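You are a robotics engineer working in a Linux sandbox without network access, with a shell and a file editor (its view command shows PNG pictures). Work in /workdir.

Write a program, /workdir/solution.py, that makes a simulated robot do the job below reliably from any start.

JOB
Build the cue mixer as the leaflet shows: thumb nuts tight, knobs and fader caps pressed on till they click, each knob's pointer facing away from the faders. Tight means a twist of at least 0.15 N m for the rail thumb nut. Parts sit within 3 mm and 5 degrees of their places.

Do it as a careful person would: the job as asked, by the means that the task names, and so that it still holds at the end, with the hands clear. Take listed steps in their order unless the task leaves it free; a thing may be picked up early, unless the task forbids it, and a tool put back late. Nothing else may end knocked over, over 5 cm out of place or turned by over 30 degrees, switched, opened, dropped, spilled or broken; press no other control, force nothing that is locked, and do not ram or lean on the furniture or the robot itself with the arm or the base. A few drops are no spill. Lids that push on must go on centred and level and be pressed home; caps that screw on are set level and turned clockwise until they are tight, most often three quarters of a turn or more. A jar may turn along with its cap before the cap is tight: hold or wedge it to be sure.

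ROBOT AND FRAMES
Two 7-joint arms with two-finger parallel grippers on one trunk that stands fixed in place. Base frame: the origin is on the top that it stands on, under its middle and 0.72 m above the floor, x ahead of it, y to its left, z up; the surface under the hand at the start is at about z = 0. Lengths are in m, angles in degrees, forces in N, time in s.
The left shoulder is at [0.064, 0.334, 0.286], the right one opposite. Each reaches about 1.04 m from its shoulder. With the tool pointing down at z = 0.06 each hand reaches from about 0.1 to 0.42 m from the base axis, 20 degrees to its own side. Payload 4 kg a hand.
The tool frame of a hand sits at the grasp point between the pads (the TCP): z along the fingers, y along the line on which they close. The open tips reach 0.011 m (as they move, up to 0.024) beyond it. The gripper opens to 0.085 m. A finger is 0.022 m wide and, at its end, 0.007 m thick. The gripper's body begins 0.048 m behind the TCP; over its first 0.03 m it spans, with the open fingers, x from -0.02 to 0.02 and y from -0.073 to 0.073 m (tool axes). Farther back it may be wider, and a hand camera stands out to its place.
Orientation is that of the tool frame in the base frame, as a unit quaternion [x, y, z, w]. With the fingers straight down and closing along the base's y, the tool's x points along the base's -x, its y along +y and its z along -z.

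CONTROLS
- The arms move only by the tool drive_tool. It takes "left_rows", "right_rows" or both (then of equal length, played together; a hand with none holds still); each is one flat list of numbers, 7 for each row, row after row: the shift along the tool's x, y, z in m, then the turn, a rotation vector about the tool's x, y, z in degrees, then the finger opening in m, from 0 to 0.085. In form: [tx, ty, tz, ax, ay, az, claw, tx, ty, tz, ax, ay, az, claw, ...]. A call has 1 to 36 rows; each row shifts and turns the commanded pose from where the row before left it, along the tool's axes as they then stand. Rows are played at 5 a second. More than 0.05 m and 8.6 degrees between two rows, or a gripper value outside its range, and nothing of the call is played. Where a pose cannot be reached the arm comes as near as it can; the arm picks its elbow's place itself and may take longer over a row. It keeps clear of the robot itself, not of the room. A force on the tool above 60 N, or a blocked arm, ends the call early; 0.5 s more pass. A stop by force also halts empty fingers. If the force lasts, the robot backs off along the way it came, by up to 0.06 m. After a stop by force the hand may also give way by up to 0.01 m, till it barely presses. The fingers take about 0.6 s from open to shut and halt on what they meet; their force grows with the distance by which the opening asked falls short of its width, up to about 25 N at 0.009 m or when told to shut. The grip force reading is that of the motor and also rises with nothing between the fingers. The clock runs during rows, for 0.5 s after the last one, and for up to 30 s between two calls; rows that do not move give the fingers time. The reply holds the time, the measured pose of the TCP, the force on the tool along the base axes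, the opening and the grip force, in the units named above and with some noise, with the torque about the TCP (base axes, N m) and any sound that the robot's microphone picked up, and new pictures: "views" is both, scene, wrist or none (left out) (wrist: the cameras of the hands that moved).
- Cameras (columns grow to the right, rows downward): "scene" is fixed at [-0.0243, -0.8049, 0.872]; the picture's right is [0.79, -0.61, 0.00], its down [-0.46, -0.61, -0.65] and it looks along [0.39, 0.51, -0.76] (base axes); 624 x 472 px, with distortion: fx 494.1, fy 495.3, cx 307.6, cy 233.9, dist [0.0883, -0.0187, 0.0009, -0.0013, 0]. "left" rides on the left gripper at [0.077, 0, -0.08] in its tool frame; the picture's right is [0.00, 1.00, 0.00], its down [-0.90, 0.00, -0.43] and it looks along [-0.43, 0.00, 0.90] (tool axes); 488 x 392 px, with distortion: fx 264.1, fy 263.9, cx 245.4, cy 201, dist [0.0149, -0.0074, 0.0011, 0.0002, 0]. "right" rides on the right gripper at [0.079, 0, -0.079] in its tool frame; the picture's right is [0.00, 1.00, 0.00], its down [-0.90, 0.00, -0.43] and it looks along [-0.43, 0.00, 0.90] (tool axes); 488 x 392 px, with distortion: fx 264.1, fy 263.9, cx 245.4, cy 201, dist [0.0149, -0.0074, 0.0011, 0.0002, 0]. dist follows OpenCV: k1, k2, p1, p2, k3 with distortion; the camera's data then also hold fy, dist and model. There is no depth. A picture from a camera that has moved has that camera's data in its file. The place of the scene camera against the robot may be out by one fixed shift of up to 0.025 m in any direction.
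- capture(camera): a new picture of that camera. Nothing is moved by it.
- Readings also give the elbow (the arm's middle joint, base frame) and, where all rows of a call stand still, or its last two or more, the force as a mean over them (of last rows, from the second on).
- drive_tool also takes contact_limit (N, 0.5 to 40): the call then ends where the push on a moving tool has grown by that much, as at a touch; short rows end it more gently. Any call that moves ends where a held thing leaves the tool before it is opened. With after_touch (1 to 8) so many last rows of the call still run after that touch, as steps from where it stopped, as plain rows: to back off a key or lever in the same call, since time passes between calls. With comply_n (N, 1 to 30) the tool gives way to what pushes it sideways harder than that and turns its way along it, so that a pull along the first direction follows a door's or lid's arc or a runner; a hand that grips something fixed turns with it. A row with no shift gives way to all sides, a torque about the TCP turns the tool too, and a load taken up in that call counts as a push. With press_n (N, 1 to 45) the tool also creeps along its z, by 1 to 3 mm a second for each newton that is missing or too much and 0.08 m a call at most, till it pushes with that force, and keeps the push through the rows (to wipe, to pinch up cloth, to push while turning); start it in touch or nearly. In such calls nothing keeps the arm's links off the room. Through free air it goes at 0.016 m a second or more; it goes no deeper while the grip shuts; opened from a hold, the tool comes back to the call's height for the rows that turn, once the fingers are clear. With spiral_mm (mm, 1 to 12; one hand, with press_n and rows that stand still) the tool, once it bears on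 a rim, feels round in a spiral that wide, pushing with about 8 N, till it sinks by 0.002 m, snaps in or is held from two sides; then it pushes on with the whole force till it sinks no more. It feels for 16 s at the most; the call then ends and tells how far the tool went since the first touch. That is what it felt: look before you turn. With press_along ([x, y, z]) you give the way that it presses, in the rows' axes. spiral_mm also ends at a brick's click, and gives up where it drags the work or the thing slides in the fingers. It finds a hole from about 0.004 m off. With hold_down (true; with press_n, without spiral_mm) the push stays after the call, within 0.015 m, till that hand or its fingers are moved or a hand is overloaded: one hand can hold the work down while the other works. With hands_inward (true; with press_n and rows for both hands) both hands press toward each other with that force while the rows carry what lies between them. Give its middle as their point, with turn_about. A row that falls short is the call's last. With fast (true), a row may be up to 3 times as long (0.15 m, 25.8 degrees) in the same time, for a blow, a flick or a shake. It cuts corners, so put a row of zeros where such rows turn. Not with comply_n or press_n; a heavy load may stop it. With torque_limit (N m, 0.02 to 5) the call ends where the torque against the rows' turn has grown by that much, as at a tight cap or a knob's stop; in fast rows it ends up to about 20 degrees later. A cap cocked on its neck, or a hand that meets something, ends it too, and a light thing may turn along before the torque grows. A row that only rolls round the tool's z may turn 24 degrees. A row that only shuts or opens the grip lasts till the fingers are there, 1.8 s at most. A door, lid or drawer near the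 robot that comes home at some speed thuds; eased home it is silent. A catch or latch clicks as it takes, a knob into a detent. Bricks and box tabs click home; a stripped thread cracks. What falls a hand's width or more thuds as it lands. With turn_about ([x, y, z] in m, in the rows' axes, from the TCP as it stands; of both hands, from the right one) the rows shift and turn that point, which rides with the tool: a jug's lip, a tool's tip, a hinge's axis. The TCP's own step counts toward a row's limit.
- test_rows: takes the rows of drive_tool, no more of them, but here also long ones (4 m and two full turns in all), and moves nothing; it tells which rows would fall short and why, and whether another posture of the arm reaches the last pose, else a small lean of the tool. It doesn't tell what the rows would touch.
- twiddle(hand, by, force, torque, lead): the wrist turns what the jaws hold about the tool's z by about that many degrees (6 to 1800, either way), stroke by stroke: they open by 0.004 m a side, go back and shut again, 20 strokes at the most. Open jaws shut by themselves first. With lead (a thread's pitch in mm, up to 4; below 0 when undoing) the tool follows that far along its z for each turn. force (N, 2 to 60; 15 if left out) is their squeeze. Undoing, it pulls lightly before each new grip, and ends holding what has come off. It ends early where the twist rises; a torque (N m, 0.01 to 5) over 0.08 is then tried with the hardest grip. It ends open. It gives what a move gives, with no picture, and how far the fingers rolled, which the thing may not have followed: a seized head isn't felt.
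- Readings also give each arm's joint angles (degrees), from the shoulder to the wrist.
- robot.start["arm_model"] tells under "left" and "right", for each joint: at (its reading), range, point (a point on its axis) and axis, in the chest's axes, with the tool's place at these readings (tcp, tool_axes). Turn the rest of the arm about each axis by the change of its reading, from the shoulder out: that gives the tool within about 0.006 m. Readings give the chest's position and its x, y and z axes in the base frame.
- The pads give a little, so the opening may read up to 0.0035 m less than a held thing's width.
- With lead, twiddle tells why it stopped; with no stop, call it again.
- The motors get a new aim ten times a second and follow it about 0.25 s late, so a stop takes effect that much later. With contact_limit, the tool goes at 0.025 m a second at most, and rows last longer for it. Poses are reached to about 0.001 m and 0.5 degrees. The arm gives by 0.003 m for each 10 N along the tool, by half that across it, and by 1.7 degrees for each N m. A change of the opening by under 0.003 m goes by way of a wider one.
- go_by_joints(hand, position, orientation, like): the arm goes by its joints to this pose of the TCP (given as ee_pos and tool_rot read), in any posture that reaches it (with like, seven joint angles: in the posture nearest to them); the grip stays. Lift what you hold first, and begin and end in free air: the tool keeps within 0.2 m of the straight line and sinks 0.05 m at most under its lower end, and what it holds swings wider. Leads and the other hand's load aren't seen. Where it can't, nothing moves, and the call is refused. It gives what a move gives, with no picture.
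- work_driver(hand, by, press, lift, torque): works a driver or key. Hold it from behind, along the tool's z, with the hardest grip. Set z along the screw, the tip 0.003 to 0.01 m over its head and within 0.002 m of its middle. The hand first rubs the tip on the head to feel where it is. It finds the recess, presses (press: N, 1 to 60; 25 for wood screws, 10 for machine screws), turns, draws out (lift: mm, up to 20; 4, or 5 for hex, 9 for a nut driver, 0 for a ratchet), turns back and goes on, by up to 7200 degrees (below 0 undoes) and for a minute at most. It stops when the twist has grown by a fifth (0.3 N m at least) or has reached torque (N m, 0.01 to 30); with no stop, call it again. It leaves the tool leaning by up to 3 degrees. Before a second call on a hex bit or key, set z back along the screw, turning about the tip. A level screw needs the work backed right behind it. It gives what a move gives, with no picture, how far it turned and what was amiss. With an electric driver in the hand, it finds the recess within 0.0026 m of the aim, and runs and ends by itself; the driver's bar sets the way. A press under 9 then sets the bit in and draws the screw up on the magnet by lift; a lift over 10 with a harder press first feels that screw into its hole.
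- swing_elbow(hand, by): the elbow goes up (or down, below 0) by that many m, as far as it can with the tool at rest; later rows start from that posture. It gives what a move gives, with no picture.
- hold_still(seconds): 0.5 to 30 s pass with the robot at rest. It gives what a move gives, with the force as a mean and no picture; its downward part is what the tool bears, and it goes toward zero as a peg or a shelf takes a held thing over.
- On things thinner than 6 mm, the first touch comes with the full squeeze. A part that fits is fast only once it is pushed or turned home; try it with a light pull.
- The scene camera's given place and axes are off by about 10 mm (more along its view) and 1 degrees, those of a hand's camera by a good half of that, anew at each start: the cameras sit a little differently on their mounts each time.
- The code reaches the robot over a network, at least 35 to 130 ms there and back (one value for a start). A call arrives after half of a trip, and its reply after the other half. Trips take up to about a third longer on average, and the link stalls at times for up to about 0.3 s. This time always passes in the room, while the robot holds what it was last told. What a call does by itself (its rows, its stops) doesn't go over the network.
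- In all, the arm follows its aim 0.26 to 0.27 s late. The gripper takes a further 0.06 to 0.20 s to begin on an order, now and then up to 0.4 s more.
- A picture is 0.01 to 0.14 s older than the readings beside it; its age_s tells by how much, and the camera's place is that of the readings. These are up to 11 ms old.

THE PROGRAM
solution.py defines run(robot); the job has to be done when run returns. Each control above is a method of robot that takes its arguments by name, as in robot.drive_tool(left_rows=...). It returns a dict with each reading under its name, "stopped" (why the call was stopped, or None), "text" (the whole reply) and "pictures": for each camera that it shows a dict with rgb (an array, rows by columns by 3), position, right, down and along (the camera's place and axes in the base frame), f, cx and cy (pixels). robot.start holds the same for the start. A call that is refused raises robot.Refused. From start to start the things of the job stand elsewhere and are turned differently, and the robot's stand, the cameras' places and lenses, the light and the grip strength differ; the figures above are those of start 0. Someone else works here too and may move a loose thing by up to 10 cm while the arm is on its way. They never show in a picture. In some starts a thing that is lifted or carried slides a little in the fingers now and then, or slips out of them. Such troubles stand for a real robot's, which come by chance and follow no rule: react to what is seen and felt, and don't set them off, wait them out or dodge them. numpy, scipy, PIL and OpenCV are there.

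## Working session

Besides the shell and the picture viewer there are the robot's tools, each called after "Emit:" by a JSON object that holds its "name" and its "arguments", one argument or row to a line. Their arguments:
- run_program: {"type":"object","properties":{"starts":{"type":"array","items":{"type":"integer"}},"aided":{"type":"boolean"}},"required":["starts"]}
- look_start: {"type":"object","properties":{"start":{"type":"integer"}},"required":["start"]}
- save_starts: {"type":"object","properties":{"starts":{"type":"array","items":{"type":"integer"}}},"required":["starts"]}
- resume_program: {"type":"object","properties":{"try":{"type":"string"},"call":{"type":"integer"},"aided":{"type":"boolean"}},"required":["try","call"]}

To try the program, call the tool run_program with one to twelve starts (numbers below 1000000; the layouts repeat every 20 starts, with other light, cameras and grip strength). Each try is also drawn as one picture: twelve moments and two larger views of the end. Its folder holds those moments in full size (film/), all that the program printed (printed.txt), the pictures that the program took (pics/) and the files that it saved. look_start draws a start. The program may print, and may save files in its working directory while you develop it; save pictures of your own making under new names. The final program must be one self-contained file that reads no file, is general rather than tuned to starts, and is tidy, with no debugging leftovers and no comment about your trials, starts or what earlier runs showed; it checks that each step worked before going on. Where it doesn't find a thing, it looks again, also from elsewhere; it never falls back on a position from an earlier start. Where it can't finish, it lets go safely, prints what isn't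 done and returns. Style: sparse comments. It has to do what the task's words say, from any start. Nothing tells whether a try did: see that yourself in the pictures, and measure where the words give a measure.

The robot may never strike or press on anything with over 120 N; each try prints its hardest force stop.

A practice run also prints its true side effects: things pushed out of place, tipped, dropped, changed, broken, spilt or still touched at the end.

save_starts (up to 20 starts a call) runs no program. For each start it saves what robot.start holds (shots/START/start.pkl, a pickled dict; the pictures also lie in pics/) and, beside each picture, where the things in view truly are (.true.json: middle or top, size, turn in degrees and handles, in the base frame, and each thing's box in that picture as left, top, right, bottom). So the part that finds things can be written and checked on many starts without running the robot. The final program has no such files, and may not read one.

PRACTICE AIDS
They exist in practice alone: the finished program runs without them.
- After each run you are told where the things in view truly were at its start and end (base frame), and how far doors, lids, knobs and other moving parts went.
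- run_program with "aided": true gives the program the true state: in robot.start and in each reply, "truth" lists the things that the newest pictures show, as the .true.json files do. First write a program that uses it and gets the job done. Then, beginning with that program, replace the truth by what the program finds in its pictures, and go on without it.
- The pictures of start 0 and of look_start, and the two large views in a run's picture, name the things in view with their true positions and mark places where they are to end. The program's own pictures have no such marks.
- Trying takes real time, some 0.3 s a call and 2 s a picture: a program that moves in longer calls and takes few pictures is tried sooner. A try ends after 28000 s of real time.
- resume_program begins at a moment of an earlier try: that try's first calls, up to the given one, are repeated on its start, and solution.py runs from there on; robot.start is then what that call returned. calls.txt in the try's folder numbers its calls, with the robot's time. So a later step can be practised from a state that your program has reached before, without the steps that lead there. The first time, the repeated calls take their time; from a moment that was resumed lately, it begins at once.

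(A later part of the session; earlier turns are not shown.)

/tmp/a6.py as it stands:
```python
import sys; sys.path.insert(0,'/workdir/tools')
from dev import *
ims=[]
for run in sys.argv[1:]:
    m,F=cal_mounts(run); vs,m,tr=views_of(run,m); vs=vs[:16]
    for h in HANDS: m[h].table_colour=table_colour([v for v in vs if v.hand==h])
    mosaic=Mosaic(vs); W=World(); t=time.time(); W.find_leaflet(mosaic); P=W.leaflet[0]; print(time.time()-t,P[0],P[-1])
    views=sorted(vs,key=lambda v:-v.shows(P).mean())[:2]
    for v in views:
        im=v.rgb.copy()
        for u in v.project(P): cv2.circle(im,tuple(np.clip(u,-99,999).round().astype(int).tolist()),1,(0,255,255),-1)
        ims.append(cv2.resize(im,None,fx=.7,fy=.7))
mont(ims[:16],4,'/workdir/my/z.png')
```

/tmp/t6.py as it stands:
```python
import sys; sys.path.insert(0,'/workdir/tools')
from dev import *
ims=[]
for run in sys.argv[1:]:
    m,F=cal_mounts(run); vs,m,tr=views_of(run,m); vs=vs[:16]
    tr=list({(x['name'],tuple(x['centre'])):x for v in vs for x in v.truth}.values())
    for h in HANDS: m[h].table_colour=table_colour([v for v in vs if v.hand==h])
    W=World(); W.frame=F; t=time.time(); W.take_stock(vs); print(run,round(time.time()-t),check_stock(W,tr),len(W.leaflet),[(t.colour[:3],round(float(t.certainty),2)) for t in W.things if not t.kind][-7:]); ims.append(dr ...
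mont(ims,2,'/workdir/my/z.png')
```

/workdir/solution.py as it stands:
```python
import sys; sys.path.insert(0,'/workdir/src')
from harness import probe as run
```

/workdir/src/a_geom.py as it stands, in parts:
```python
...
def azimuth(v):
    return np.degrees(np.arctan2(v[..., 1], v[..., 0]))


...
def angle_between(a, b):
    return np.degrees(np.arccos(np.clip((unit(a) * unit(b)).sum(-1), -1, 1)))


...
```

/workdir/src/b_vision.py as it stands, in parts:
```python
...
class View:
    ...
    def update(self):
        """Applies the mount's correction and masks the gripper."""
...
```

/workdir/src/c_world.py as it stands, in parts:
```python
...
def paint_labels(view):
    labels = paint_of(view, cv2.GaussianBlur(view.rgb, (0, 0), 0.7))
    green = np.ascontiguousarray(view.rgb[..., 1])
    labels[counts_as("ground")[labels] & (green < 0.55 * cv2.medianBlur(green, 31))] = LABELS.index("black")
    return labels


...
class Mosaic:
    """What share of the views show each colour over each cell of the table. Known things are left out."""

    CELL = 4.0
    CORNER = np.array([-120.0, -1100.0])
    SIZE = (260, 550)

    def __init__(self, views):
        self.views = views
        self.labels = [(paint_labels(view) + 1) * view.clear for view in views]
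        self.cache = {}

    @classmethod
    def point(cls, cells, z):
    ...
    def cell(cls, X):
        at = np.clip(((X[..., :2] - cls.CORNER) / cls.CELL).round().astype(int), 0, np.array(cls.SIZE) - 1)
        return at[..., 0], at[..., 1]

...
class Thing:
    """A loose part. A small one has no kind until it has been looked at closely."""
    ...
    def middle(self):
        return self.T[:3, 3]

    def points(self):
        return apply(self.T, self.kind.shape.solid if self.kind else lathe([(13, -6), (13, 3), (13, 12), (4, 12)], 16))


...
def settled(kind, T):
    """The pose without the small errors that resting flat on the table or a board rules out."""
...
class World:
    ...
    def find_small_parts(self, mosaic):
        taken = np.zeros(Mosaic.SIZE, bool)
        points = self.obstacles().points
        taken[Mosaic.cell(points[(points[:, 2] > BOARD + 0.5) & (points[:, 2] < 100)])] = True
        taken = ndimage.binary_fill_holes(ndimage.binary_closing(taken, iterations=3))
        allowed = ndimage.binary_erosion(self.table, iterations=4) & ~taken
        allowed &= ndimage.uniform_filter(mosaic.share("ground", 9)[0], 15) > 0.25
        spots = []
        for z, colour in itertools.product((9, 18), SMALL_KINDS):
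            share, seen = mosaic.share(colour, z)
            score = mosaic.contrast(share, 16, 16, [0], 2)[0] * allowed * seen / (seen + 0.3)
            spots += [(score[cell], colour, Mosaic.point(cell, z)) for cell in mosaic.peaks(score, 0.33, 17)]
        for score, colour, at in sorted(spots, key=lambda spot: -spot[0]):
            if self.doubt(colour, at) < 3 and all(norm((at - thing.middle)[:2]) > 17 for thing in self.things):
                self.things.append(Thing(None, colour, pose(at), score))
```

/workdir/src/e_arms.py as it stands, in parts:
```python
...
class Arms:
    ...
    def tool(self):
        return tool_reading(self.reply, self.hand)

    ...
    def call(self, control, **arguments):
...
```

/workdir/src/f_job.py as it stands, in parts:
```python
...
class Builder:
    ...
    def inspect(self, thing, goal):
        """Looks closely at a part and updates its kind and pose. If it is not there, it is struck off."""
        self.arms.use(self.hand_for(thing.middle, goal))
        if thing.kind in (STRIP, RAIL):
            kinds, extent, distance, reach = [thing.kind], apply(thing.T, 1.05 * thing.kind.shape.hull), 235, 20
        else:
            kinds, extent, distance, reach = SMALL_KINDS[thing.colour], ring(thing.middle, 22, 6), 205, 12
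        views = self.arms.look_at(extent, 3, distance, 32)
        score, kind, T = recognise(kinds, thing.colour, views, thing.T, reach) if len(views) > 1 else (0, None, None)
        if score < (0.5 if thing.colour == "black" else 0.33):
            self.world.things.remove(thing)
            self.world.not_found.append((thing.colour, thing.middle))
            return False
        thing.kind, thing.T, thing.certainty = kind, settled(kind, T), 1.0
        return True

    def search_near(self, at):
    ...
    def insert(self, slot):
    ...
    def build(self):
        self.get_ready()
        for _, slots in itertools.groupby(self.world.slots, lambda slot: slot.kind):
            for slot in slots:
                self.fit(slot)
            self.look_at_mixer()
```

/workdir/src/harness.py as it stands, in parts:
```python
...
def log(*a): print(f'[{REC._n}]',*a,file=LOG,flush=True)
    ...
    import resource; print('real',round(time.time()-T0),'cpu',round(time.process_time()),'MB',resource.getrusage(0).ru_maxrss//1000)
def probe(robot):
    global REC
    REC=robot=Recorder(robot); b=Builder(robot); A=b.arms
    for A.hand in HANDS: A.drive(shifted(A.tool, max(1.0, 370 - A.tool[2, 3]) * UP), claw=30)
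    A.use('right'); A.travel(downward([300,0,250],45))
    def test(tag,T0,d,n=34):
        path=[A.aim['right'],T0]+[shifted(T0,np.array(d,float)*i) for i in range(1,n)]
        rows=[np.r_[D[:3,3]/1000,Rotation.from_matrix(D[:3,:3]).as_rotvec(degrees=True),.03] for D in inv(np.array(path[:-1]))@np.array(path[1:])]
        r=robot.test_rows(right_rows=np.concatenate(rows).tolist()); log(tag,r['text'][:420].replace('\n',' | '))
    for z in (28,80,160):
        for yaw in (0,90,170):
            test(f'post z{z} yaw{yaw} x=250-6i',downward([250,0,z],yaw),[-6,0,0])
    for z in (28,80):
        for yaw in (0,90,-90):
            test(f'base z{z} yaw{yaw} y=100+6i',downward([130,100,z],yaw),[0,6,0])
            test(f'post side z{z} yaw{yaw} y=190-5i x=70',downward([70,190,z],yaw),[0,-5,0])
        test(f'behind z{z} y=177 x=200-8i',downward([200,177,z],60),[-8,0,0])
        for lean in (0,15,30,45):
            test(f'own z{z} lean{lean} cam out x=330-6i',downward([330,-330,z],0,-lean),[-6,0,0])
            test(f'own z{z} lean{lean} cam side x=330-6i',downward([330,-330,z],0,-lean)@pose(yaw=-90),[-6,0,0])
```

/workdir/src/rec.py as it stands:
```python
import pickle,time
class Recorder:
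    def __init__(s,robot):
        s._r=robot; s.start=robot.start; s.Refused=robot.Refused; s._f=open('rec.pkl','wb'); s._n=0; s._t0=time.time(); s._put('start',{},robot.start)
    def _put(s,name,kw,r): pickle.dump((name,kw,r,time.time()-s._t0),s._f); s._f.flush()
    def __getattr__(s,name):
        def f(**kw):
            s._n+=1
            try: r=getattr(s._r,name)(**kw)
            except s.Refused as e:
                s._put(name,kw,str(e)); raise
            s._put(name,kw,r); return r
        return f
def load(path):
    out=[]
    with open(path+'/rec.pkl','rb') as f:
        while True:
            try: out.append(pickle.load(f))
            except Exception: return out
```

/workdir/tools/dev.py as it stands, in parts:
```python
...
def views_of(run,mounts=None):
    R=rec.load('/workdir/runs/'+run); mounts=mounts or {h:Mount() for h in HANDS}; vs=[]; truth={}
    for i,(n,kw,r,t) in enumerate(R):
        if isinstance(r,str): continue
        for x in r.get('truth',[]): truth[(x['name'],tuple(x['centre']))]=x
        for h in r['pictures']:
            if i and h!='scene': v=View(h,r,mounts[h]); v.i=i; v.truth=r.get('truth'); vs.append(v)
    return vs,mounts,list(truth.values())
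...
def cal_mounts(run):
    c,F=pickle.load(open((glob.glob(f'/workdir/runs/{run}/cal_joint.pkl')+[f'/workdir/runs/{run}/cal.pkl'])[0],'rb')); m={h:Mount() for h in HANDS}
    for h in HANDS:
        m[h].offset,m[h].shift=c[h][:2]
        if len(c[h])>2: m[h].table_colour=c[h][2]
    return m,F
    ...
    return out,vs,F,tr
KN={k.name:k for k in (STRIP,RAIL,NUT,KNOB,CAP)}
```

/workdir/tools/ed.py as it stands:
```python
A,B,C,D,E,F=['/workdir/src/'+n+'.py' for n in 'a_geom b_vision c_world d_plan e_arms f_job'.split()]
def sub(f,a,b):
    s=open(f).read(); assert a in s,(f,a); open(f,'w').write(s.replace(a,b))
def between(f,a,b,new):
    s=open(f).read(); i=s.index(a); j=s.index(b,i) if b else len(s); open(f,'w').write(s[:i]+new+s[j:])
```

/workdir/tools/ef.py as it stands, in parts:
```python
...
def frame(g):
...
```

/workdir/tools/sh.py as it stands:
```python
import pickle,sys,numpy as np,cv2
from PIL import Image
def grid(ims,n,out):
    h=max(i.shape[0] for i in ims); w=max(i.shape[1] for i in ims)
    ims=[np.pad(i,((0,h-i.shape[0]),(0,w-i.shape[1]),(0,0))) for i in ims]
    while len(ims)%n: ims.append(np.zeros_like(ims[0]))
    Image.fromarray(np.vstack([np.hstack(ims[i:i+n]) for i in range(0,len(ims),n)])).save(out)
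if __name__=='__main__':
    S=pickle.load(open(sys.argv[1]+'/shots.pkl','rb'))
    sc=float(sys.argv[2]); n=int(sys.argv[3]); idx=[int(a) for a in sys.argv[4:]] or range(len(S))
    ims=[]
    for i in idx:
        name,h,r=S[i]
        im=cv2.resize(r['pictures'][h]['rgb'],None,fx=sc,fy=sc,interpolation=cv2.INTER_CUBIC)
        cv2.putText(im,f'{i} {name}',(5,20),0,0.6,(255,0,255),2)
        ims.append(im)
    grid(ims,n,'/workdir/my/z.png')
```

View /workdir/my/z.png

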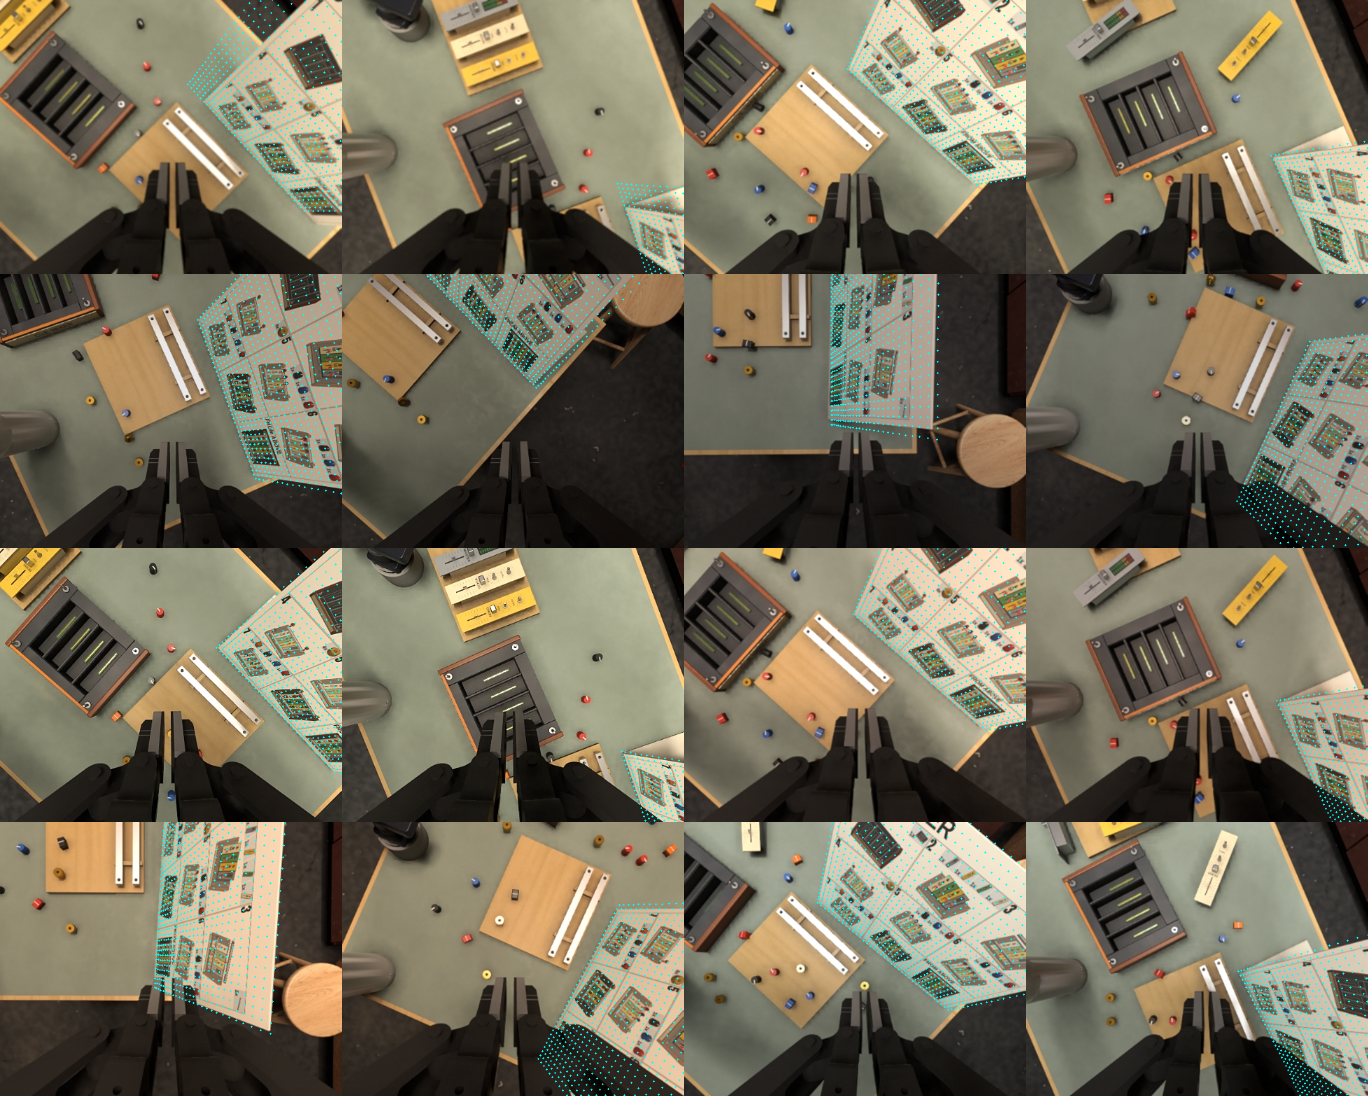

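```bash
cd /workdir; cat > /tmp/a7.py <<'E'
import sys; sys.path.insert(0,'/workdir/tools')
from dev import *
ims=[]
PAL=np.uint8([(140,170,140),(200,150,90),(130,130,160),(0,0,0),(255,240,180),(255,200,255),(0,170,0),(255,230,0),(255,120,0),(220,0,0),(0,60,255)])
m,F=cal_mounts('017_start41'); vs,m,tr=views_of('017_start41',m); vs=vs[:16]
for v in vs: ims.append(cv2.resize(np.hstack([v.rgb,PAL[paint_labels(v)]*v.clear[...,None]]),None,fx=.4,fy=.4))
mont(ims[:16],4,'/workdir/my/z.png')
E
python3 /tmp/a7.py
```

```text
(no output)
```

View /workdir/my/z.png

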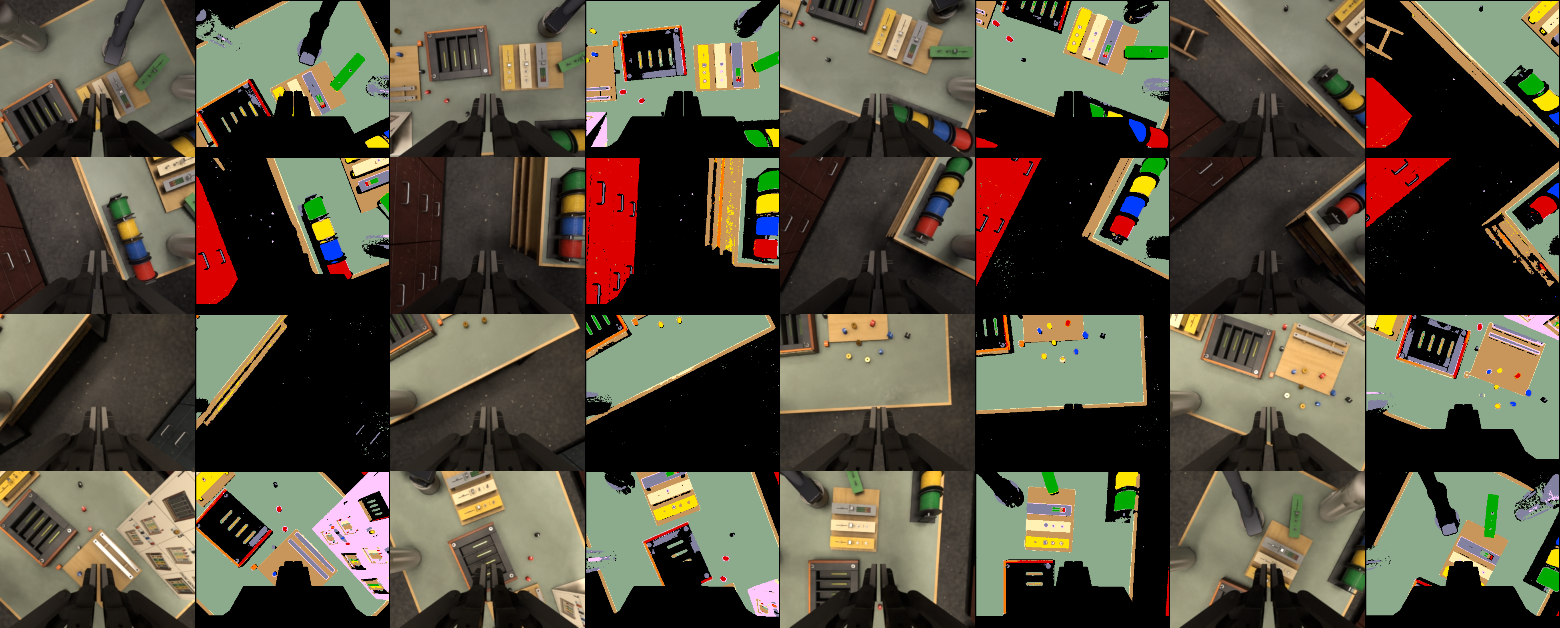

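```bash
cd /workdir; sed -i 's/CORNER = np.array(\[-120.0, -1100.0\])/CORNER = np.array([-220.0, -1100.0])/; s/SIZE = (260, 550)/SIZE = (330, 550)/' src/c_world.py; python3 /tmp/a6.py 017_start41;  python3 /tmp/a5.py 017_start41 | grep rail; python3 /tmp/t6.py 017_start4{1,2,3,4}
```

```text
2.0067100524902344 [ 977.56 -517.74   -0.  ] [787.96 -97.38 265.46]
41 steel rail at (0, 82) ['STUCK'] 0.3
017_start41 7 ['black:4/3', 'brass:5/4', 'rail thumb nut off [-1. -1. 10.] dyaw 0 tilt 0/0'] 1 [('blu', 0.64), ('bra', 0.62), ('ora', 0.61), ('bra', 0.6), ('blu', 0.53), ('bla', 0.51), ('bra', 0.44)]
017_start42 6 ['black:5/3', 'brass:5/4', 'rail thumb nut off [-3.  2. 10.] dyaw 0 tilt 0/0', 'rail thumb nut off [ 3. -3. 10.] dyaw 0 tilt 0/0'] 1 [('blu', 0.58), ('red', 0.53), ('red', 0.52), ('bra', 0.47), ('bla', 0.39), ('bra', 0.36), ('bla', 0.34)]
017_start43 6 [] 1 [('bra', 0.76), ('bra', 0.75), ('bla', 0.73), ('bla', 0.71), ('red', 0.68), ('bra', 0.64), ('blu', 0.59)]
017_start44 6 ['black:6/3'] 1 [('blu', 0.66), ('bla', 0.53), ('bla', 0.53), ('bla', 0.49), ('blu', 0.45), ('bla', 0.34), ('bra', 0.34)]
```

View /workdir/my/z.png

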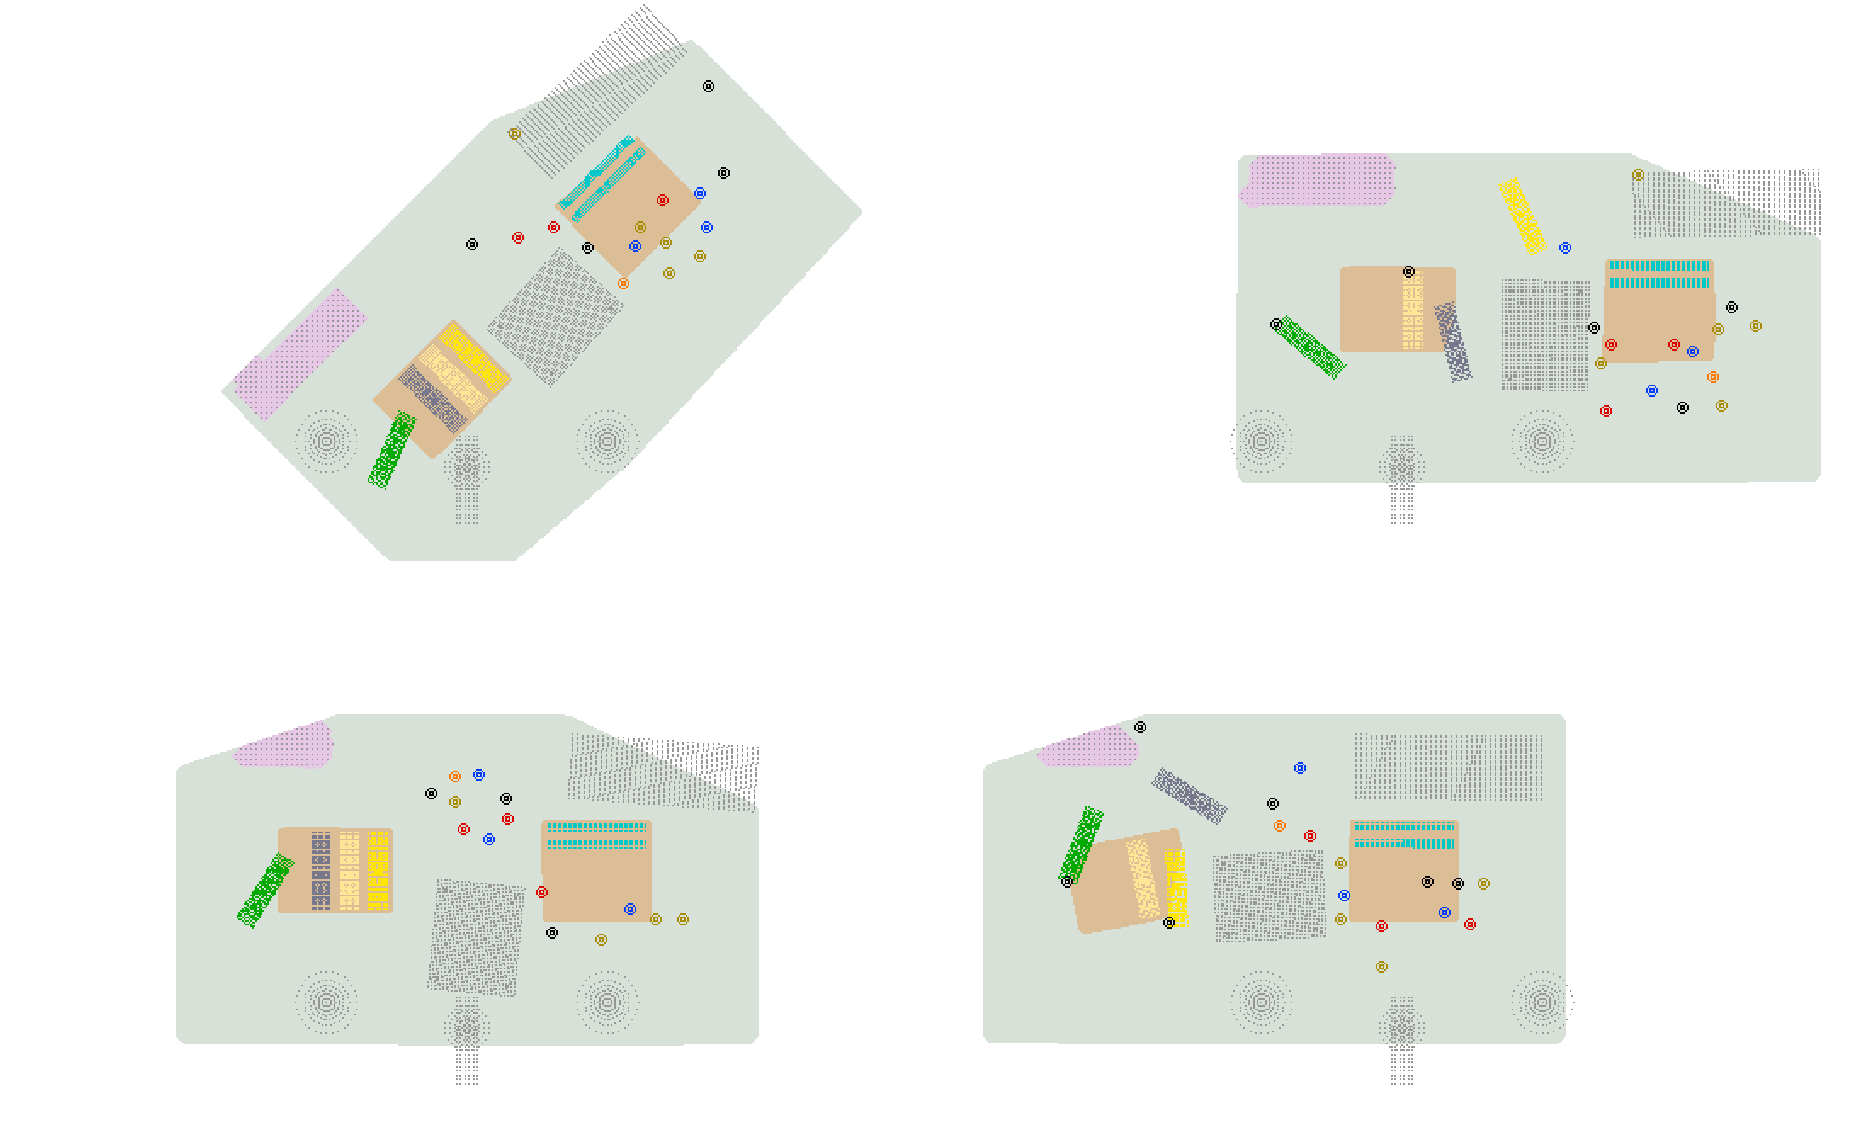

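```bash
cd /workdir; python3 - <<'E'
exec(open('tools/ed.py').read())
sub(C,'''        taken[Mosaic.cell(points[(points[:, 2] > BOARD + 0.5) & (points[:, 2] < 100)])] = True
        taken = ndimage.binary_fill_holes(ndimage.binary_closing(taken, iterations=3))''','''        for X in self.leaflet + [points[(points[:, 2] > BOARD + 0.5) & (points[:, 2] < 90)]]:
            taken[Mosaic.cell(X)] = True
        taken = ndimage.binary_erosion(ndimage.binary_fill_holes(ndimage.binary_dilation(taken, iterations=4)), iterations=3)''')
sub(F,'''settled(kind, T), 1.0
''','''settled(kind, T), 1.0
        self.world.things = [t for t in self.world.things if t is thing or norm((t.middle - thing.middle)[:2]) > 11]
''')
s=open('src/harness.py').read()
s=s[:s.index('def probe')]+'''
KN={k.name:k for k in (STRIP,RAIL,NUT,KNOB,CAP)}
def dump(b):
    W=b.world; d=dict(W.__dict__); d['things']=[dict(t.__dict__,kind=t.kind and t.kind.name) for t in W.things]; d['slots']=[(s.T,s.done) for s in W.slots]; d.pop('fixed')
    pickle.dump((d,{h:m.__dict__ for h,m in b.arms.mounts.items()},b.arms.claw,b.arms.parked,b.arms.hand),open(f'state{REC._n}.pkl','wb'))
def restore(b,path):
    d,M,b.arms.claw,b.arms.parked,b.arms.hand=pickle.load(open(path,'rb')); W=b.world
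    for s,(T,done) in zip(W.slots,d.pop('slots')): s.T,s.done=T,done
    for t in d.pop('things'):
        th=Thing(None,None,None); th.__dict__.update(t,kind=KN.get(t['kind'])); W.things.append(th)
    W.__dict__.update(d); b.surveys=1
    for h in HANDS: b.arms.mounts[h].__dict__.update(M[h])
EV=open('events.pkl','wb')
def event(tag,**k): pickle.dump(dict(k,tag=tag,n=REC._n),EV); EV.flush()
def hook(cls,name,before=None,after=None):
    f=getattr(cls,name)
    def g(self,*a,**k):
        n=REC._n; x=before(self,*a,**k) if before else None
        try: r=f(self,*a,**k)
        except Setback as e: log('  !',name,type(e).__name__,e); raise
        if after: after(self,r,n,x,*a,**k)
        return r
    setattr(cls,name,g)
def tilt(T): return int(angle_between(T[:3,2],UP).round())
INSP=[]
def _insp(b,r,n,x,t,*a,**k):
    INSP.append((x[0],t.colour,x[1],n,REC._n,t.certainty)); pickle.dump(INSP,open('insp.pkl','wb')); log('inspect',t.colour,r,t.kind and t.kind.name,t.middle.round(),tilt(t.T))
def _pick(b,t,m): log('pick',m.hand,'lean',180-tilt(m.grip),'open',round(m.opening-m.width),'to',m.target[:3,3].round()); event('pick',kind=t.kind.name,colour=t.colour,T=t.T,grip=m.grip,target=m.target,hand=m.hand)
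def _ready(b,*a):
    pickle.dump(({h:(m.offset,m.shift,m.table_colour) for h,m in b.arms.mounts.items()},b.world.frame),open('cal.pkl','wb')); log('ready',b.world.frame[:2,3],len(b.world.things)); dump(b)
def _fit(b,r,n,x,s): log('DONE' if s.done else 'FAILED',s,b.arms.reply['time_s'],'real',round(time.time()-T0)); dump(b)
hook(Builder,'inspect',lambda b,t,*a,**k:(t.kind and t.kind.name,t.T.copy()),_insp)
hook(Builder,'pick',_pick); hook(Builder,'get_ready',None,_ready); hook(Builder,'fit',None,_fit)
hook(Builder,'insert',lambda b,s:event('insert',slot=s.T,frame=b.world.frame))
for nm in ('set_down','search_near','survey','recover','screw_down'): hook(Builder,nm,lambda b,*a,nm=nm,**k:log(nm))
hook(Builder,'look_at_mixer',lambda b,*a,**k:event('mixer',frame=b.world.frame),lambda b,*a,**k:log('mixer',b.world.frame[:2,3],azimuth(b.world.frame[:3,0]).round(2)))
def start(robot):
    global REC
    REC=Recorder(robot); return Builder(REC)
def usage():
    import resource; print('real',round(time.time()-T0),'cpu',round(time.process_time()),'MB',resource.getrusage(0).ru_maxrss//1000)
def full(robot):
    b=start(robot)
    try: b.build()
    except Exception: log(traceback.format_exc()); print(traceback.format_exc()[-400:])
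    usage()
'''
open('src/harness.py','w').write(s)
open('solution.py','w').write('''import sys; sys.path.insert(0,'/workdir/src')
import harness
from harness import *
own=Builder.screw_down; count=[0]
def screw(b,axis,lowest):
    count[0]+=1; A=b.arms
    if count[0]>1:
        try: own(b,axis,lowest)
        except Setback as e: pass
    if angle_between(A.tool[:3,2],-UP)<3:
        for i in range(3 if count[0]==1 else 1):
            r=A.call('twiddle',hand=A.hand,by=1080 if count[0]==1 else 120,lead=1.0,torque=0.2); log('twiddle',r['stopped'],r.get('fingers rolled'),r.get('strokes'),A.tool[2,3]-lowest)
            if r['stopped']: break
        A.aim[A.hand]=A.tool; A.claw[A.hand]=0
    elif count[0]==1: own(b,axis,lowest)
Builder.screw_down=screw
run=full
''')
E
python3 -c "
import os; os.chdir('/tmp'); exec(open('/workdir/solution.py').read())"
```

```text
(no output)
```

Emit:
{"name": "run_program", "arguments": {
  "starts": [41,42,43,44],
  "aided": true
}}

```text
start 41: the program ran to its end; ended at 2108 s after 804 calls; force stops 0; side effects: none; picture: runs/019_start41/film.png
truly, at the start (base frame, m): mixer frame middle [0.352, -0.207, 0.03], turned -42.0 degrees; vocal strip middle [0.208, 0.033, 0.031], turned -45.0 degrees; guitar strip middle [0.04, 0.177, 0.027], turned -114.0 degrees; drum strip middle [0.256, -0.016, 0.031], turned -45.0 degrees; master strip middle [0.16, 0.081, 0.031], turned -45.0 degrees; clamp rail middle [0.664, -0.333, 0.021], turned -45.0 degrees; clamp rail middle [0.692, -0.305, 0.021], turned -45.0 degrees; rail thumb nut middle [0.497, -0.547, 0.008], turned 19.0 degrees; rail thumb nut middle [0.527, -0.468, 0.011], turned 128.0 degrees; rail thumb nut middle [0.454, -0.477, 0.008],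 turned 5.0 degrees; rail thumb nut middle [0.565, -0.411, 0.017], turned -77.0 degrees; vocal knob middle [0.565, -0.204, 0.009], turned -111.0 degrees; guitar knob middle [0.521, -0.397, 0.018], turned -133.0 degrees; drum knob middle [0.515, -0.282, 0.009], turned -144.0 degrees; vocal knob middle [0.539, -0.117, 0.009], turned 37.0 degrees; guitar knob middle [0.562, -0.566, 0.009], turned 81.0 degrees
truly, at the end (base frame, m): mixer frame middle [0.351, -0.207, 0.03], turned -42.0 degrees; vocal strip middle [0.302, -0.163, 0.034], turned -42.0 degrees; guitar strip middle [0.334, -0.192, 0.034], turned -43.0 degrees; drum strip middle [0.368, -0.222, 0.034], turned -42.0 degrees; master strip middle [0.4, -0.251, 0.034], turned -42.0 degrees; clamp rail middle [0.406, -0.147, 0.045], turned -43.0 degrees; clamp rail middle [0.295, -0.268, 0.045], turned -42.0 degrees; rail thumb nut middle [0.219, -0.198, 0.057], turned 75.0 degrees; rail thumb nut middle [0.329, -0.076, 0.057], turned 165.0 degrees; rail thumb nut middle [0.483, -0.216, 0.057], turned 12.0 degrees; rail thumb nut middle [0.373, -0.338, 0.057], turned -104.0 degrees; vocal knob middle [0.317, -0.146, 0.052], turned -40.0 degrees; guitar knob middle [0.349, -0.176, 0.052], turned -41.0 degrees; drum knob middle [0.406, -0.179, 0.052], turned -40.0 degrees; vocal knob middle [0.341, -0.12, 0.052], turned -45.0 degrees; guitar knob middle [0.373, -0.15, 0.052], turned -45.0 degrees
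yellow strip at (22, 0): the strip slipped out
blue fader cap at (-22, -47): the fader cap slipped out
blue fader cap at (-22, -47): the fader cap did not go on
blue fader cap at (-22, -47): the grip missed the part
real 3014 cpu 30 MB 227

start 42: the program ran to its end; ended at 4670 s after 2121 calls; force stops 0; side effects: cm level2 on the floor; picture: runs/019_start42/film.png
truly, at the start (base frame, m): mixer frame middle [0.31, -0.336, 0.03], turned 0.0 degrees; vocal strip middle [0.37, -0.024, 0.031], turned -90.0 degrees; guitar strip middle [0.282, 0.218, 0.022], turned 141.0 degrees; drum strip middle [0.589, -0.284, 0.022], turned 114.0 degrees; master strip middle [0.294, -0.119, 0.031], turned -76.0 degrees; clamp rail middle [0.434, -0.605, 0.021], turned -90.0 degrees; clamp rail middle [0.474, -0.605, 0.021], turned -90.0 degrees; rail thumb nut middle [0.242, -0.467, 0.008], turned 80.0 degrees; rail thumb nut middle [0.335, -0.834, 0.008], turned -89.0 degrees; rail thumb nut middle [0.141, -0.749, 0.008], turned -54.0 degrees; rail thumb nut middle [0.323, -0.746, 0.008], turned -92.0 degrees; vocal knob middle [0.286, -0.641, 0.018], turned 100.0 degrees; guitar knob middle [0.179, -0.588, 0.009], turned -40.0 degrees; drum knob middle [0.327, -0.454, 0.009], turned 16.0 degrees; vocal knob middle [0.287, -0.496, 0.018], turned -146.0 degrees; guitar knob middle [0.515, -0.381, 0.009], turned -77.0 degrees
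truly, at the end (base frame, m): mixer frame middle [0.309, -0.337, 0.03], turned 0.0 degrees; vocal strip middle [0.243, -0.337, 0.034], turned 0.0 degrees; guitar strip middle [0.288, -0.336, 0.034], turned 0.0 degrees; drum strip middle [0.331, -0.338, 0.034], turned 0.0 degrees; master strip middle [0.376, -0.337, 0.034], turned 0.0 degrees; clamp rail middle [0.31, -0.255, 0.046], turned -1.0 degrees; clamp rail middle [0.309, -0.42, 0.046], turned -1.0 degrees; rail thumb nut middle [0.206, -0.254, 0.058], turned 81.0 degrees; rail thumb nut middle [0.414, -0.256, 0.057], turned -43.0 degrees; rail thumb nut middle [0.413, -0.42, 0.058], turned 103.0 degrees; rail thumb nut middle [0.205, -0.418, 0.057], turned -52.0 degrees; vocal knob middle [0.244, -0.315, 0.052], turned 0.0 degrees; guitar knob middle [0.288, -0.314, 0.052], turned -1.0 degrees; vocal knob middle [0.244, -0.28, 0.052], turned 0.0 degrees; guitar knob middle [0.288, -0.279, 0.052], turned -1.0 degrees; drum knob middle [0.363, -0.452, 0.009], turned -135.0 degrees
green strip at (-22, 0): the strip did not go on
green strip at (-22, 0): the strip did not go on
green strip at (-22, 0): the strip did not go on
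yellow strip at (22, 0): the strip did not go on
yellow strip at (22, 0): the strip slipped out
red knob at (-66, 57): the knob did not go on
black knob at (22, 57): the knob slipped out
black knob at (22, 57): no knob could be gripped
black knob at (22, 57): no knob could be gripped
black knob at (22, 57): no knob could be gripped
black knob at (22, 57): no knob could be gripped
black knob at (22, 57): the knob slipped out
black knob at (22, 22): no knob could be gripped
black knob at (22, 22): no knob could be gripped
black knob at (22, 22): no knob could be gripped
black knob at (22, 22): no knob could be gripped
black knob at (22, 22): no knob could be gripped
black knob at (22, 22): no knob could be gripped
blue fader cap at (-22, -47): the fader cap did not go on
blue fader cap at (-22, -47): the fader cap did not go on
blue fader cap at (-22, -47): the fader cap did not go on
blue fader cap at (-22, -47): the fader cap did not go on
blue fader cap at (-22, -47): the fader cap slipped out
blue fader cap at (-22, -47): go_by_joints was refused: it found no way there; nothing moved
black fader cap at (22, -47): the fader cap did not go on
black fader cap at (22, -47): the fader cap did not go on
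black fader cap at (22, -47): the fader cap did not go on
real 5314 cpu 153 MB 228

start 43: the program ran to its end; ended at 2022 s after 743 calls; force stops 0; side effects: none; picture: runs/019_start43/film.png
truly, at the start (base frame, m): mixer frame middle [0.212, -0.022, 0.03], turned -5.0 degrees; vocal strip middle [0.37, 0.276, 0.031], turned -90.0 degrees; guitar strip middle [0.324, 0.474, 0.028], turned -123.0 degrees; drum strip middle [0.37, 0.208, 0.031], turned -90.0 degrees; master strip middle [0.37, 0.344, 0.031], turned -90.0 degrees; clamp rail middle [0.434, -0.305, 0.021], turned -90.0 degrees; clamp rail middle [0.474, -0.305, 0.021], turned -90.0 degrees; rail thumb nut middle [0.256, -0.51, 0.008], turned 52.0 degrees; rail thumb nut middle [0.257, -0.443, 0.01], turned -170.0 degrees; rail thumb nut middle [0.53, 0.028, 0.008], turned -5.0 degrees; rail thumb nut middle [0.208, -0.317, 0.008], turned 5.0 degrees; vocal knob middle [0.32, -0.179, 0.018], turned 35.0 degrees; guitar knob middle [0.279, -0.384, 0.018], turned 102.0 degrees; drum knob middle [0.552, 0.082, 0.009], turned -147.0 degrees; vocal knob middle [0.469, 0.008, 0.009], turned 170.0 degrees; guitar knob middle [0.596, -0.027, 0.009], turned -46.0 degrees
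truly, at the end (base frame, m): mixer frame middle [0.212, -0.022, 0.03], turned -5.0 degrees; vocal strip middle [0.147, -0.016, 0.034], turned -5.0 degrees; guitar strip middle [0.19, -0.02, 0.034], turned -5.0 degrees; drum strip middle [0.234, -0.024, 0.034], turned -5.0 degrees; master strip middle [0.278, -0.027, 0.034], turned -5.0 degrees; clamp rail middle [0.219, 0.06, 0.045], turned -5.0 degrees; clamp rail middle [0.205, -0.104, 0.045], turned -5.0 degrees; rail thumb nut middle [0.309, -0.112, 0.057], turned 108.0 degrees; rail thumb nut middle [0.101, -0.094, 0.057], turned -13.0 degrees; rail thumb nut middle [0.323, 0.051, 0.057], turned 0.0 degrees; rail thumb nut middle [0.116, 0.069, 0.057], turned -1.0 degrees; vocal knob middle [0.148, 0.006, 0.052], turned -5.0 degrees; guitar knob middle [0.192, 0.002, 0.052], turned -3.0 degrees; drum knob middle [0.236, -0.002, 0.052], turned -21.0 degrees; vocal knob middle [0.152, 0.041, 0.052], turned -6.0 degrees; guitar knob middle [0.195, 0.037, 0.052], turned -6.0 degrees
brass thumb nut at (104, -82): the thumb nut slipped out
black fader cap at (22, -47): go_by_joints was refused: it found no way there; nothing moved
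black fader cap at (22, -47): go_by_joints was refused: it found no way there; nothing moved
real 2775 cpu 28 MB 232

start 44: the program ran to its end; ended at 2621 s after 1133 calls; force stops 0; side effects: none; picture: runs/019_start44/film.png
truly, at the start (base frame, m): mixer frame middle [0.31, 0.312, 0.03], turned -87.0 degrees; vocal strip middle [0.351, 0.609, 0.031], turned -79.0 degrees; guitar strip middle [0.428, 0.755, 0.031], turned 70.0 degrees; drum strip middle [0.329, 0.529, 0.031], turned 92.0 degrees; master strip middle [0.544, 0.5, 0.022], turned -32.0 degrees; clamp rail middle [0.434, -0.005, 0.021], turned -90.0 degrees; clamp rail middle [0.474, -0.005, 0.021], turned -90.0 degrees; rail thumb nut middle [0.388, 0.143, 0.008], turned 130.0 degrees; rail thumb nut middle [0.339, -0.192, 0.008], turned 70.0 degrees; rail thumb nut middle [0.144, 0.047, 0.008], turned -70.0 degrees; rail thumb nut middle [0.256, 0.142, 0.011], turned 4.0 degrees; vocal knob middle [0.452, 0.214, 0.009], turned -85.0 degrees; guitar knob middle [0.273, -0.101, 0.018], turned -76.0 degrees; drum knob middle [0.346, -0.06, 0.018], turned -153.0 degrees; vocal knob middle [0.246, -0.162, 0.009], turned -35.0 degrees; guitar knob middle [0.61, 0.24, 0.009], turned 174.0 degrees
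truly, at the end (base frame, m): mixer frame middle [0.307, 0.309, 0.03], turned -85.0 degrees; vocal strip middle [0.301, 0.375, 0.034], turned -85.0 degrees; guitar strip middle [0.305, 0.331, 0.034], turned -85.0 degrees; drum strip middle [0.309, 0.287, 0.034], turned -85.0 degrees; master strip middle [0.313, 0.244, 0.034], turned -85.0 degrees; clamp rail middle [0.389, 0.316, 0.045], turned -85.0 degrees; clamp rail middle [0.226, 0.303, 0.046], turned -85.0 degrees; rail thumb nut middle [0.379, 0.42, 0.057], turned 165.0 degrees; rail thumb nut middle [0.216, 0.406, 0.057], turned -147.0 degrees; rail thumb nut middle [0.165, 0.175, 0.008], turned -33.0 degrees; guitar knob middle [0.273, -0.101, 0.018], turned -76.0 degrees; drum knob middle [0.346, -0.06, 0.018], turned -153.0 degrees; vocal knob middle [0.246, -0.162, 0.009], turned -35.0 degrees; vocal fader cap middle [0.245, 0.05, 0.014], turned -69.0 degrees; guitar fader cap middle [0.31, 0.136, 0.007], turned -82.0 degrees; drum fader cap middle [0.341, -0.131, 0.016], turned 78.0 degrees
brass thumb nut at (-104, -82): the thumb nut slipped out
brass thumb nut at (104, 82): no clear way for the arm
brass thumb nut at (104, 82): go_by_joints was refused: it found no way there; nothing moved
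brass thumb nut at (104, -82): no thumb nut could be gripped
 r=f(self,*a,**k)
           ~^^^^^^^^^^^^^
  File "/workdir/src/f_job.py", line 256, in fit
    self.take_part(slot)
    ~~~~~~~~~~~~~~^^^^^^
  File "/workdir/src/f_job.py", line 150, in take_part
    thing = self.next_part(slot)
  File "/workdir/src/f_job.py", line 115, in next_part
    raise NotFound(f"no {slot.colour} {slot.kind.name} was found")
harness.NotFound: no brass thumb nut was found

real 3478 cpu 53 MB 224
```

```bash
cd /workdir; cat runs/019_start41/log.txt | cut -c1-130 | grep -v "inspect.*True.* 0$"
```

```text
[2] survey
[56] ready [ 352.3  -207.04] 21
[62] pick left lean 0 open 12 to [ 303. -163.   34.]
[73] DONE cream strip at (-66, 0) 177.8 real 220
[80] inspect green True strip [ 41. 176.  27.] 4
[80] pick right lean 0 open 12 to [ 336. -192.   34.]
[91] DONE green strip at (-22, 0) 242.6 real 278
[97] pick right lean 0 open 12 to [ 369. -222.   34.]
[102]   ! pick Slipped the strip slipped out
[102] recover
[104] search_near
[118] pick right lean 0 open 12 to [ 369. -222.   34.]
[129] DONE yellow strip at (22, 0) 353.5 real 410
[135] pick right lean 0 open 12 to [ 401. -251.   34.]
[147] DONE grey strip at (66, 0) 421.1 real 494
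[153] mixer [ 351.89 -207.35] -42.17
[161] pick right lean 0 open 12 to [ 407. -147.   45.]
[172] DONE steel rail at (0, 82) 485.4 real 554
[172] survey
[216] pick right lean 0 open 12 to [ 297. -268.   45.]
[228] DONE steel rail at (0, -82) 606.1 real 699
[234] mixer [ 351.8  -207.54] -42.09
[240] inspect brass True thumb nut [ 527. -468.   11.] 52
[240] pick right lean 18 open 12 to [ 404. -428.    8.]
[245] set_down
[256] pick right lean 0 open 12 to [330. -77.  58.]
[266] twiddle None 950.0 6 3.499999999999986
[267] twiddle None 900.0 6 0.7000000000000028
[268] twiddle the twist at the wrist rose to the torque asked for 311.0 5 0.29999999999999716
[270] DONE brass thumb nut at (-104, 82) 871.3 real 1102
[276] pick right lean 8 open 12 to [ 220. -199.   58.]
[285] screw_down
[399] DONE brass thumb nut at (-104, -82) 1136.5 real 1571
[405] pick right lean 0 open 12 to [ 484. -216.   58.]
[414] screw_down
[451] twiddle the twist at the wrist rose to the torque asked for 21.0 2 -5.1000000000000085
[453] DONE brass thumb nut at (104, 82) 1274.7 real 1851
[461] pick right lean 0 open 12 to [ 374. -338.   58.]
[470] screw_down
[505] twiddle None 120.0 3 -5.299999999999997
[507] DONE brass thumb nut at (104, -82) 1415.8 real 2118
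[513] mixer [ 350.67 -207.57] -42.27
[519] pick right lean 0 open 12 to [ 340. -121.   52.]
[530] DONE red knob at (-66, 57) 1471.5 real 2187
[537] inspect blue True fader cap [ 640. -548.   13.] 29
[543] pick right lean 0 open 12 to [ 373. -151.   52.]
[554] DONE blue knob at (-22, 57) 1534.9 real 2269
[560] pick right lean 0 open 12 to [ 405. -180.   52.]
[571] DONE black knob at (22, 57) 1576.8 real 2323
[578] pick right lean 0 open 12 to [ 317. -147.   52.]
[589] DONE red knob at (-66, 22) 1610.2 real 2370
[597] pick right lean 0 open 12 to [ 349. -176.   52.]
[608] DONE blue knob at (-22, 22) 1650.5 real 2420
[621] pick right lean 0 open 12 to [ 382. -206.   52.]
[632] DONE black knob at (22, 22) 1702.7 real 2490
[638] mixer [ 350.93 -207.77] -42.21
[645] pick right lean 0 open 12 to [ 270. -198.   50.]
[657] DONE red fader cap at (-66, -47) 1755.4 real 2564
[663] inspect blue True fader cap [ 640. -548.   13.] 30
[663] pick right lean 24 open 12 to [ 596. -596.    7.]
[668] set_down
[679] pick right lean 0 open 12 to [ 303. -228.   50.]
[685]   ! insert Slipped the fader cap slipped out
[685] recover
[687] search_near
[701] pick right lean 0 open 12 to [ 303. -228.   50.]
[711]   ! insert Setback the fader cap did not go on
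[711] recover
[712] set_down
[723] pick right lean 0 open 12 to [ 303. -228.   50.]
[726]   ! pick Setback the grip missed the part
[726] recover
[734] inspect blue False fader cap [ 580. -477.   16.] 0
[734] search_near
[748] pick right lean 0 open 12 to [ 303. -228.   50.]
[760] DONE blue fader cap at (-22, -47) 2001.2 real 2875
[766] pick right lean 0 open 12 to [ 336. -257.   50.]
[778] DONE black fader cap at (22, -47) 2039.1 real 2923
[785] pick right lean 8 open 12 to [ 368. -287.   50.]
[798] DONE orange fader cap at (66, -47) 2091.9 real 2997
[804] mixer [ 350.64 -207.43] -42.19
```

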